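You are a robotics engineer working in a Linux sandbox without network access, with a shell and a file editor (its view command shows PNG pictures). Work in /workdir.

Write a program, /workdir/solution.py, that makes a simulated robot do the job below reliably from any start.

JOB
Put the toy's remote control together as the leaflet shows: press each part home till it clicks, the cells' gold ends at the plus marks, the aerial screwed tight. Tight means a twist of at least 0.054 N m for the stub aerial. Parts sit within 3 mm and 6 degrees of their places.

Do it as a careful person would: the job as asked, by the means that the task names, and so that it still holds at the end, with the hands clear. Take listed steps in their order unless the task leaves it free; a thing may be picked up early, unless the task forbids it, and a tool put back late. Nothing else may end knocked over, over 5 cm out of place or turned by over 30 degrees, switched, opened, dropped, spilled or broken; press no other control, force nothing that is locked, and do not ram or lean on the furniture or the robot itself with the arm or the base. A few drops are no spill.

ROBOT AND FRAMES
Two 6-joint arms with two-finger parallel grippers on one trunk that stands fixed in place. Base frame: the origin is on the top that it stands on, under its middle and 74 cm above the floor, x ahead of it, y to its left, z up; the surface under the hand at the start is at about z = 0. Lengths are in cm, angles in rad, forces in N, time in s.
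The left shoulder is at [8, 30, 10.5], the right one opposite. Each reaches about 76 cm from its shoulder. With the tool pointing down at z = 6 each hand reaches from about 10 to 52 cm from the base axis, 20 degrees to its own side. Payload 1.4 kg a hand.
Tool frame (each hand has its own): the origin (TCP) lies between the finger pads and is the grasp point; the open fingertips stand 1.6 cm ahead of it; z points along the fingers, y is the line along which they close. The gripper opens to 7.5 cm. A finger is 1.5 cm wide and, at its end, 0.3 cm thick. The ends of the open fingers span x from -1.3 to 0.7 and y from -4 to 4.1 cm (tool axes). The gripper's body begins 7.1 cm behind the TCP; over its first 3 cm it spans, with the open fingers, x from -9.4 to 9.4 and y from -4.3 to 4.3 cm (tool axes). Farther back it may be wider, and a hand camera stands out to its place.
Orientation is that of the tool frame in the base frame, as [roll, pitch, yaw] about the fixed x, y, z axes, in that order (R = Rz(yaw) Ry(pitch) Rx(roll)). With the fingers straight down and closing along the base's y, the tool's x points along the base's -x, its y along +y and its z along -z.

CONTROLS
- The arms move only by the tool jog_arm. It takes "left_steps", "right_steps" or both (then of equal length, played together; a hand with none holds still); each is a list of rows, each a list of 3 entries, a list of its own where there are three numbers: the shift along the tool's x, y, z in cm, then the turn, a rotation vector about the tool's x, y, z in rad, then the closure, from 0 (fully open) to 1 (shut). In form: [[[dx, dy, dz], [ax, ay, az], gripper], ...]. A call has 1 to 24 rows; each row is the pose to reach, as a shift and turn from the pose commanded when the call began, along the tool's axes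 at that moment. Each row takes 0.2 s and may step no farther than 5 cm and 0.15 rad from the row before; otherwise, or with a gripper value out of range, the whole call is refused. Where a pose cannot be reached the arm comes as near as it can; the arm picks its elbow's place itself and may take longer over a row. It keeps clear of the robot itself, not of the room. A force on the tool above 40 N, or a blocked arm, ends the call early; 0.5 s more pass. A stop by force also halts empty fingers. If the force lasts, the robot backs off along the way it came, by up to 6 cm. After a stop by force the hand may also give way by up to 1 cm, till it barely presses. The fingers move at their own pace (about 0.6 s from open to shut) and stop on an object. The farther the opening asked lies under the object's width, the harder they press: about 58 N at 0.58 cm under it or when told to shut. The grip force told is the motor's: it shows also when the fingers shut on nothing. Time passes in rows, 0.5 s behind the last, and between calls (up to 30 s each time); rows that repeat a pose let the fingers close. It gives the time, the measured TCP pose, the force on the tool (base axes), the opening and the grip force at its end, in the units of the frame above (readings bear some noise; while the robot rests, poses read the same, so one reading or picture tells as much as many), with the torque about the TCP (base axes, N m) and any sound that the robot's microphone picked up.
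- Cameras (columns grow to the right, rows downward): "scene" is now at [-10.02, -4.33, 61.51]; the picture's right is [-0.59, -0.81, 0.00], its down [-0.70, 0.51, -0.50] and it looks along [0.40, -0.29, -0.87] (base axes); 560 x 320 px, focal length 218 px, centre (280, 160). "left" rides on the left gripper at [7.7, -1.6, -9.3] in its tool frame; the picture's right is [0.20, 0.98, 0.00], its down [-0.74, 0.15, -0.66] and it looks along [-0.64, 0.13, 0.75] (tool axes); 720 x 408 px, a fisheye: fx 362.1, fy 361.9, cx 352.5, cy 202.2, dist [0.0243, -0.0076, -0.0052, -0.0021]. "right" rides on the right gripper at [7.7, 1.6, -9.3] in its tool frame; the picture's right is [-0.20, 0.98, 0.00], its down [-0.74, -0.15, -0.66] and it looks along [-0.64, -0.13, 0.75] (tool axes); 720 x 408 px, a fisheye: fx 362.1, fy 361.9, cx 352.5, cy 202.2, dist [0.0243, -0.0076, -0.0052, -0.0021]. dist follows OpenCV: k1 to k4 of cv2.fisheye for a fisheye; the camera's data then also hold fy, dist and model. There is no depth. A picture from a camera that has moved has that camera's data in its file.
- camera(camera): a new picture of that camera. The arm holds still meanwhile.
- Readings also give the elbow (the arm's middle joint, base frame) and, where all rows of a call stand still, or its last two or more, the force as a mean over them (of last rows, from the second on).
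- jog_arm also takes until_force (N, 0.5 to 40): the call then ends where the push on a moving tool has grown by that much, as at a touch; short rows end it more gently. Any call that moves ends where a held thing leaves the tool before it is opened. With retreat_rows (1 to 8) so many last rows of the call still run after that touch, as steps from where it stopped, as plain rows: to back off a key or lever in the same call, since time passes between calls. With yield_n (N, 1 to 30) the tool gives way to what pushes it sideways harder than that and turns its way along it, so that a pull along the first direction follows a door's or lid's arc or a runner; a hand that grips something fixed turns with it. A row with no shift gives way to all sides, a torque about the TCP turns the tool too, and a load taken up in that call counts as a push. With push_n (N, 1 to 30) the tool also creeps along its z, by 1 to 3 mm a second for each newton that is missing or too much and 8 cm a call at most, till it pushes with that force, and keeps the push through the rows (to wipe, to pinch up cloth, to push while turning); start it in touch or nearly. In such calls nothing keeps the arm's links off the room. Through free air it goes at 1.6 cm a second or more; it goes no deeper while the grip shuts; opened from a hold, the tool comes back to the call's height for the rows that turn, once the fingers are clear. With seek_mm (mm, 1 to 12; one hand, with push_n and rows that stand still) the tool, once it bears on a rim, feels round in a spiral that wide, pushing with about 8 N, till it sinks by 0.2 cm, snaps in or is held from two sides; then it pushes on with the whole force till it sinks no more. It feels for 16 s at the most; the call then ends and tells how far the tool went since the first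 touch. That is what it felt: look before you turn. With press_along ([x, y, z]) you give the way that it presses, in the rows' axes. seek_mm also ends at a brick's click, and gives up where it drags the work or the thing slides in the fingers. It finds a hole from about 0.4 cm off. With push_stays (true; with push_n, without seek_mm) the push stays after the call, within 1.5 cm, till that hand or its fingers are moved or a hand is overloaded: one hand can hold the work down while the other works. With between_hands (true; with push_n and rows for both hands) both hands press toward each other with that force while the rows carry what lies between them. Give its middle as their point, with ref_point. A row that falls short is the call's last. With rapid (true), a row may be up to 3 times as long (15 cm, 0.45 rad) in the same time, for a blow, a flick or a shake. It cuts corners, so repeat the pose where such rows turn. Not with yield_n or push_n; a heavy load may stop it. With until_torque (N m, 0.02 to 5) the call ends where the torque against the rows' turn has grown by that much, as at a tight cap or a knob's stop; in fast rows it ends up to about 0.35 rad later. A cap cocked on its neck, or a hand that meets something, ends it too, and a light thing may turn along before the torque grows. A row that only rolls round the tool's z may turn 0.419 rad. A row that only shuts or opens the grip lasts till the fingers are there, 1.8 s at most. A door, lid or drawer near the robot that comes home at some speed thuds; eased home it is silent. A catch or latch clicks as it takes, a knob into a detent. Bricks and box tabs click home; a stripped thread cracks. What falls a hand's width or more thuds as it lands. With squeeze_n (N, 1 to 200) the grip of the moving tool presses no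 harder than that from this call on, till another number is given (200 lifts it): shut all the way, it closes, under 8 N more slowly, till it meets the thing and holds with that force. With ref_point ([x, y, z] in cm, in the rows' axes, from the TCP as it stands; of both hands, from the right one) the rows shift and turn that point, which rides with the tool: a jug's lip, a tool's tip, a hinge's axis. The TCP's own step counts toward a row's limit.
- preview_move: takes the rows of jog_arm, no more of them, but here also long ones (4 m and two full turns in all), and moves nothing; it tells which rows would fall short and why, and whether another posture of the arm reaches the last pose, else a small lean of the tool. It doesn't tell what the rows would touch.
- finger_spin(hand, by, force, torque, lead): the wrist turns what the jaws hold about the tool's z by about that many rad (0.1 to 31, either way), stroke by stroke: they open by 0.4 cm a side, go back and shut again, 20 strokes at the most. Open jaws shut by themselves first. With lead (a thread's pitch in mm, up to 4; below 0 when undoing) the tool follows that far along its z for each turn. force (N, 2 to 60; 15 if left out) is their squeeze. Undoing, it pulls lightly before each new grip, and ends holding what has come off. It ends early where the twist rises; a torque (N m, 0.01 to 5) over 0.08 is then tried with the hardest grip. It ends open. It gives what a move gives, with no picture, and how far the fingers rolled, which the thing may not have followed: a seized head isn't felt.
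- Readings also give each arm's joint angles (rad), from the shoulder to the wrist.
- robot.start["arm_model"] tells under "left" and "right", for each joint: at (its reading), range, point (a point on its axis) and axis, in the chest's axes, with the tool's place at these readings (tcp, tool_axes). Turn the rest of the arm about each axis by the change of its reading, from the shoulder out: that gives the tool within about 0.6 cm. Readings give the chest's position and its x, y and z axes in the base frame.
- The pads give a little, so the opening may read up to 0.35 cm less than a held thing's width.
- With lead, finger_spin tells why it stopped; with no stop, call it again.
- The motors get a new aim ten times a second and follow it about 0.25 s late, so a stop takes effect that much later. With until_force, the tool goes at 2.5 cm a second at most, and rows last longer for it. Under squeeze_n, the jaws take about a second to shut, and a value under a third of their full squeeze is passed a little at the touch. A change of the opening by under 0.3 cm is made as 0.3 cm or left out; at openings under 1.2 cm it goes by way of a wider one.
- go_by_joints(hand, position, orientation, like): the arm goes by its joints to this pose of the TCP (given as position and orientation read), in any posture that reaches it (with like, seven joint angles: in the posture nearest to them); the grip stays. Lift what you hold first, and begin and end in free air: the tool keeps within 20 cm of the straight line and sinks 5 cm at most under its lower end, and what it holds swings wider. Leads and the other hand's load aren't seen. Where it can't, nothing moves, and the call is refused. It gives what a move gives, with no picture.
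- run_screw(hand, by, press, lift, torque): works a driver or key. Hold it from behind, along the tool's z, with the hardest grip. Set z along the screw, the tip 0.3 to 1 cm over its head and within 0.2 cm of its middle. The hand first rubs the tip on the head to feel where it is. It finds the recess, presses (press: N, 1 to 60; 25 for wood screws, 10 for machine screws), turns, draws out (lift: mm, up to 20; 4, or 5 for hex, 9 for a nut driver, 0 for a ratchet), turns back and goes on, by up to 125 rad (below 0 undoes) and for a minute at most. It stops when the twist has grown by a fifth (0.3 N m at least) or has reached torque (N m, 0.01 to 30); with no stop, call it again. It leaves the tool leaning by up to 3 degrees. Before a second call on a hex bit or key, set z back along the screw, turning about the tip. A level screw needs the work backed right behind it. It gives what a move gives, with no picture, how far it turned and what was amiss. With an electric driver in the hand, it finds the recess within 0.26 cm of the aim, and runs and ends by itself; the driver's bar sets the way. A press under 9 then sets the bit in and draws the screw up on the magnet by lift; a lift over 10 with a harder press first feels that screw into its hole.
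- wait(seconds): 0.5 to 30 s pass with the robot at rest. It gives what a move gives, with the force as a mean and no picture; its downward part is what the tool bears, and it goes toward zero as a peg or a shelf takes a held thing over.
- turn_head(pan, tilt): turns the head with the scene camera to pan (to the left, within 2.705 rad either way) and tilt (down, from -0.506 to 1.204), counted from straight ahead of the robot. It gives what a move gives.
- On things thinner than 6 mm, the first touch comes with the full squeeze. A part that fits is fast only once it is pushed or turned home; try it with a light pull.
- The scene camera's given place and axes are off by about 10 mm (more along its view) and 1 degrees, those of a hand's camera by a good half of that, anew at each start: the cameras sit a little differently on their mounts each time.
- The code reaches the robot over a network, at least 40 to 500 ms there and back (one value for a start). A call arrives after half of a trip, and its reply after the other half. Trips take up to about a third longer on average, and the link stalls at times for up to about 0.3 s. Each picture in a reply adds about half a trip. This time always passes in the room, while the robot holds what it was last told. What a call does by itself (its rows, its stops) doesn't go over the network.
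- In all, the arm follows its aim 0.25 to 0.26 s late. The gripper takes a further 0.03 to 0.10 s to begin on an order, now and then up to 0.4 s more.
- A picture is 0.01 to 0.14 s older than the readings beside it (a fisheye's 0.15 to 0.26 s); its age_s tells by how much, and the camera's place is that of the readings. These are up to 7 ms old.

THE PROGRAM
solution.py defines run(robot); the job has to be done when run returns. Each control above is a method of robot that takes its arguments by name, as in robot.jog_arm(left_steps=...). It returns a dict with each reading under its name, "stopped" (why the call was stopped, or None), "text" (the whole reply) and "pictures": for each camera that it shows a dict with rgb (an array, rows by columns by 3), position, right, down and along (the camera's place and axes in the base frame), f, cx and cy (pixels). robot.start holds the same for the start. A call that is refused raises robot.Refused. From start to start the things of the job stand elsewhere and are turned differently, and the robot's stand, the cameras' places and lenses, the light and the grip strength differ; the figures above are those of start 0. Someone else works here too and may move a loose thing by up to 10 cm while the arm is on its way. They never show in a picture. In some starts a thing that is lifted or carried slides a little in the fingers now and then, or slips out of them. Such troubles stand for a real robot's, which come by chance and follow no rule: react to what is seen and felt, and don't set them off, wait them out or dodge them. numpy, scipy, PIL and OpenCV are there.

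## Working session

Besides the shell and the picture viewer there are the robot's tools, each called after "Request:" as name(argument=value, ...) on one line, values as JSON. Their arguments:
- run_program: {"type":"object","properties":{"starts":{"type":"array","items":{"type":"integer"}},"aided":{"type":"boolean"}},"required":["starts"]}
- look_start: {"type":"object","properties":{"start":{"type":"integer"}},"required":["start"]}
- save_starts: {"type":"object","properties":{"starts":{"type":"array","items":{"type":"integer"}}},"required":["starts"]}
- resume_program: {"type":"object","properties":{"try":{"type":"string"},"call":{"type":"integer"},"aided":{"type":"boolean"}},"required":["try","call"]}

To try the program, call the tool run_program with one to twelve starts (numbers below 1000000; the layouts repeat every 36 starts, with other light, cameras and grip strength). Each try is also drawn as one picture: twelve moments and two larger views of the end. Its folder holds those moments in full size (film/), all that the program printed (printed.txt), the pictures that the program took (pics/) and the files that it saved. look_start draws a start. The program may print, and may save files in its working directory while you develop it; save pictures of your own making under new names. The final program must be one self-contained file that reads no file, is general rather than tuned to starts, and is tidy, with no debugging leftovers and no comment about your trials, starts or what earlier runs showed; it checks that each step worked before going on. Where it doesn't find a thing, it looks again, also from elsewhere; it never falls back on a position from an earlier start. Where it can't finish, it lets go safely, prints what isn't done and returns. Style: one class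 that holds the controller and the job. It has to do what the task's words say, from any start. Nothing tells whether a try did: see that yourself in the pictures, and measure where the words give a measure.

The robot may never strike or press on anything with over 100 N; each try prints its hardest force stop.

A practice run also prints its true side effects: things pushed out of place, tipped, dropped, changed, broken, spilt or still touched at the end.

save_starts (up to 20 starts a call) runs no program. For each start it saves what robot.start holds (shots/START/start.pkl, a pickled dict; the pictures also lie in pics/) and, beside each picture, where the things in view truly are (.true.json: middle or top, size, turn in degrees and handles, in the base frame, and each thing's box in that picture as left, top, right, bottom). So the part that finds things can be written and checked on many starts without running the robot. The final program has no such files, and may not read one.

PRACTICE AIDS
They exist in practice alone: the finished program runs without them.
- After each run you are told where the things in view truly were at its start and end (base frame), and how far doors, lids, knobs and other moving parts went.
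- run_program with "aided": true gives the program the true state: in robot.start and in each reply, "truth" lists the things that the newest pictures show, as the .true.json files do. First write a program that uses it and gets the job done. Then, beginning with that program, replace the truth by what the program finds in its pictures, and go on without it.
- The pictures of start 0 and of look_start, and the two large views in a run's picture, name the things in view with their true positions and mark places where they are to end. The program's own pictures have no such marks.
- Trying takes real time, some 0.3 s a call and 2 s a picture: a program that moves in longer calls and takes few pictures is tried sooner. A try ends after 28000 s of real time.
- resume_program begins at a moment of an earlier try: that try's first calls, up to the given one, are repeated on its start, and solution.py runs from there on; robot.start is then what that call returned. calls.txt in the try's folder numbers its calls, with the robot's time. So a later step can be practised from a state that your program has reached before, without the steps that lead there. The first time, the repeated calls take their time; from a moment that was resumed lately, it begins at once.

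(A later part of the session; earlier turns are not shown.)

View /workdir/pics/seq328.png

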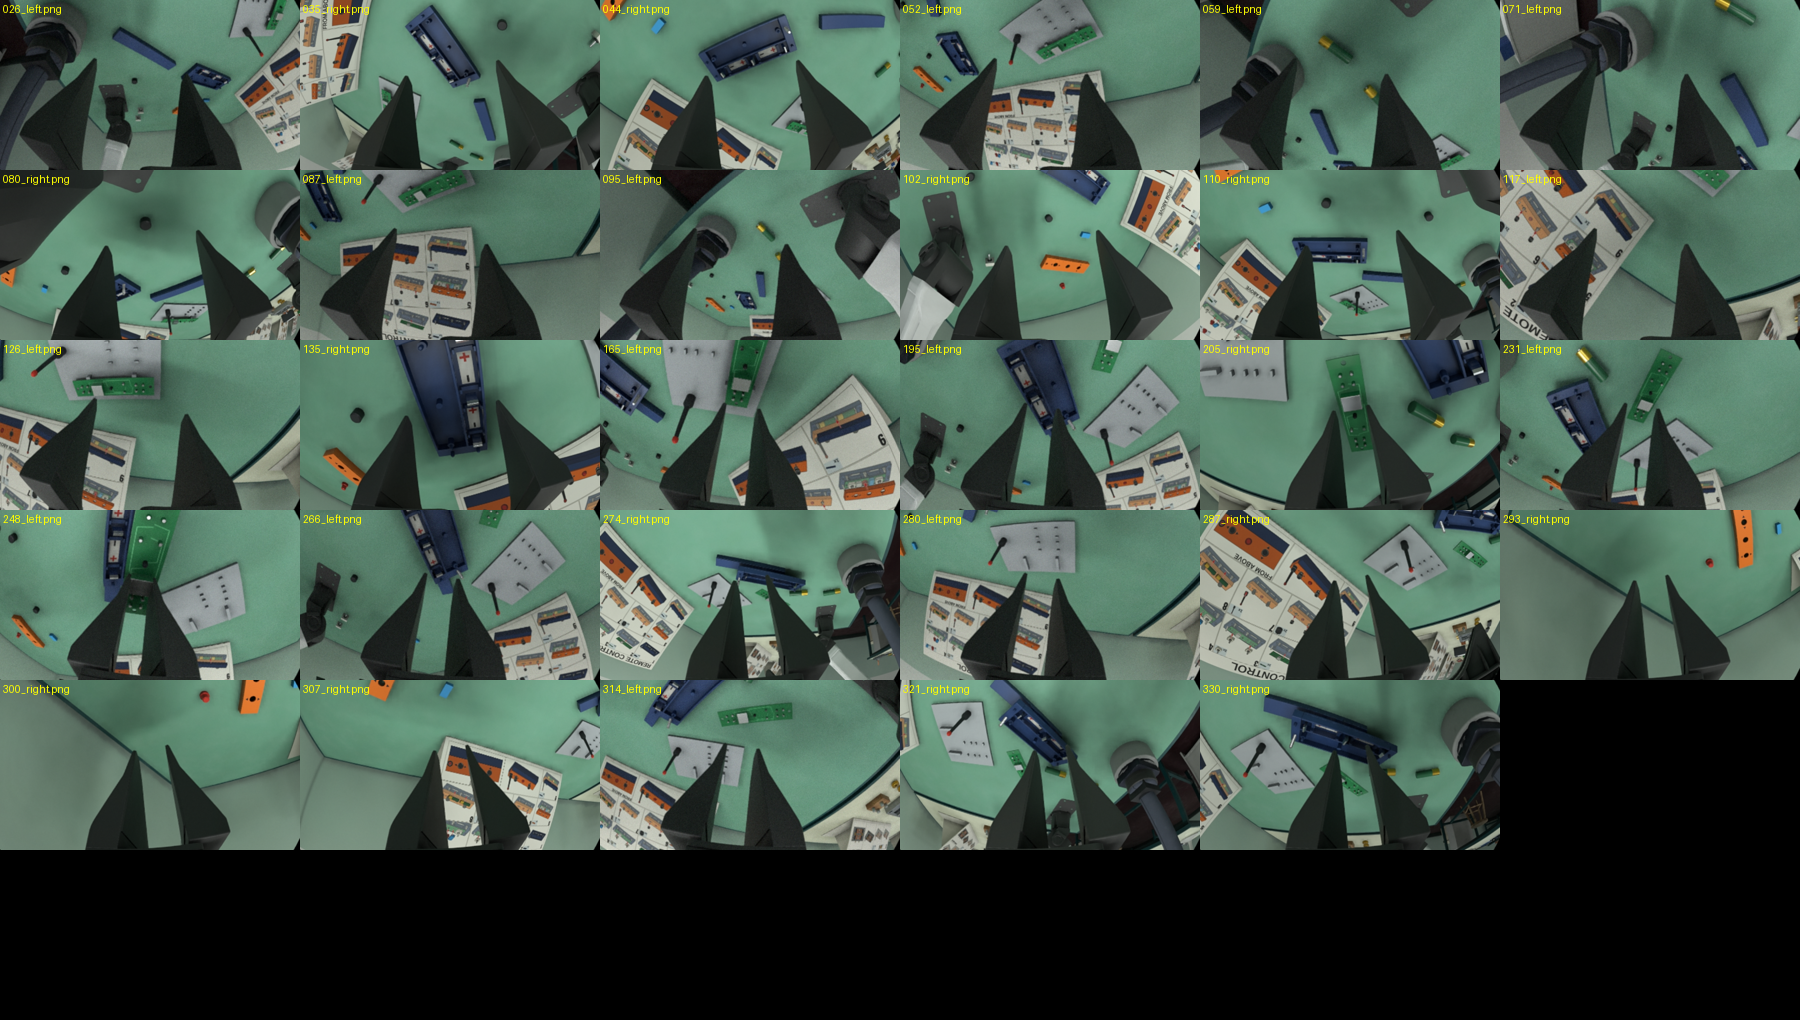

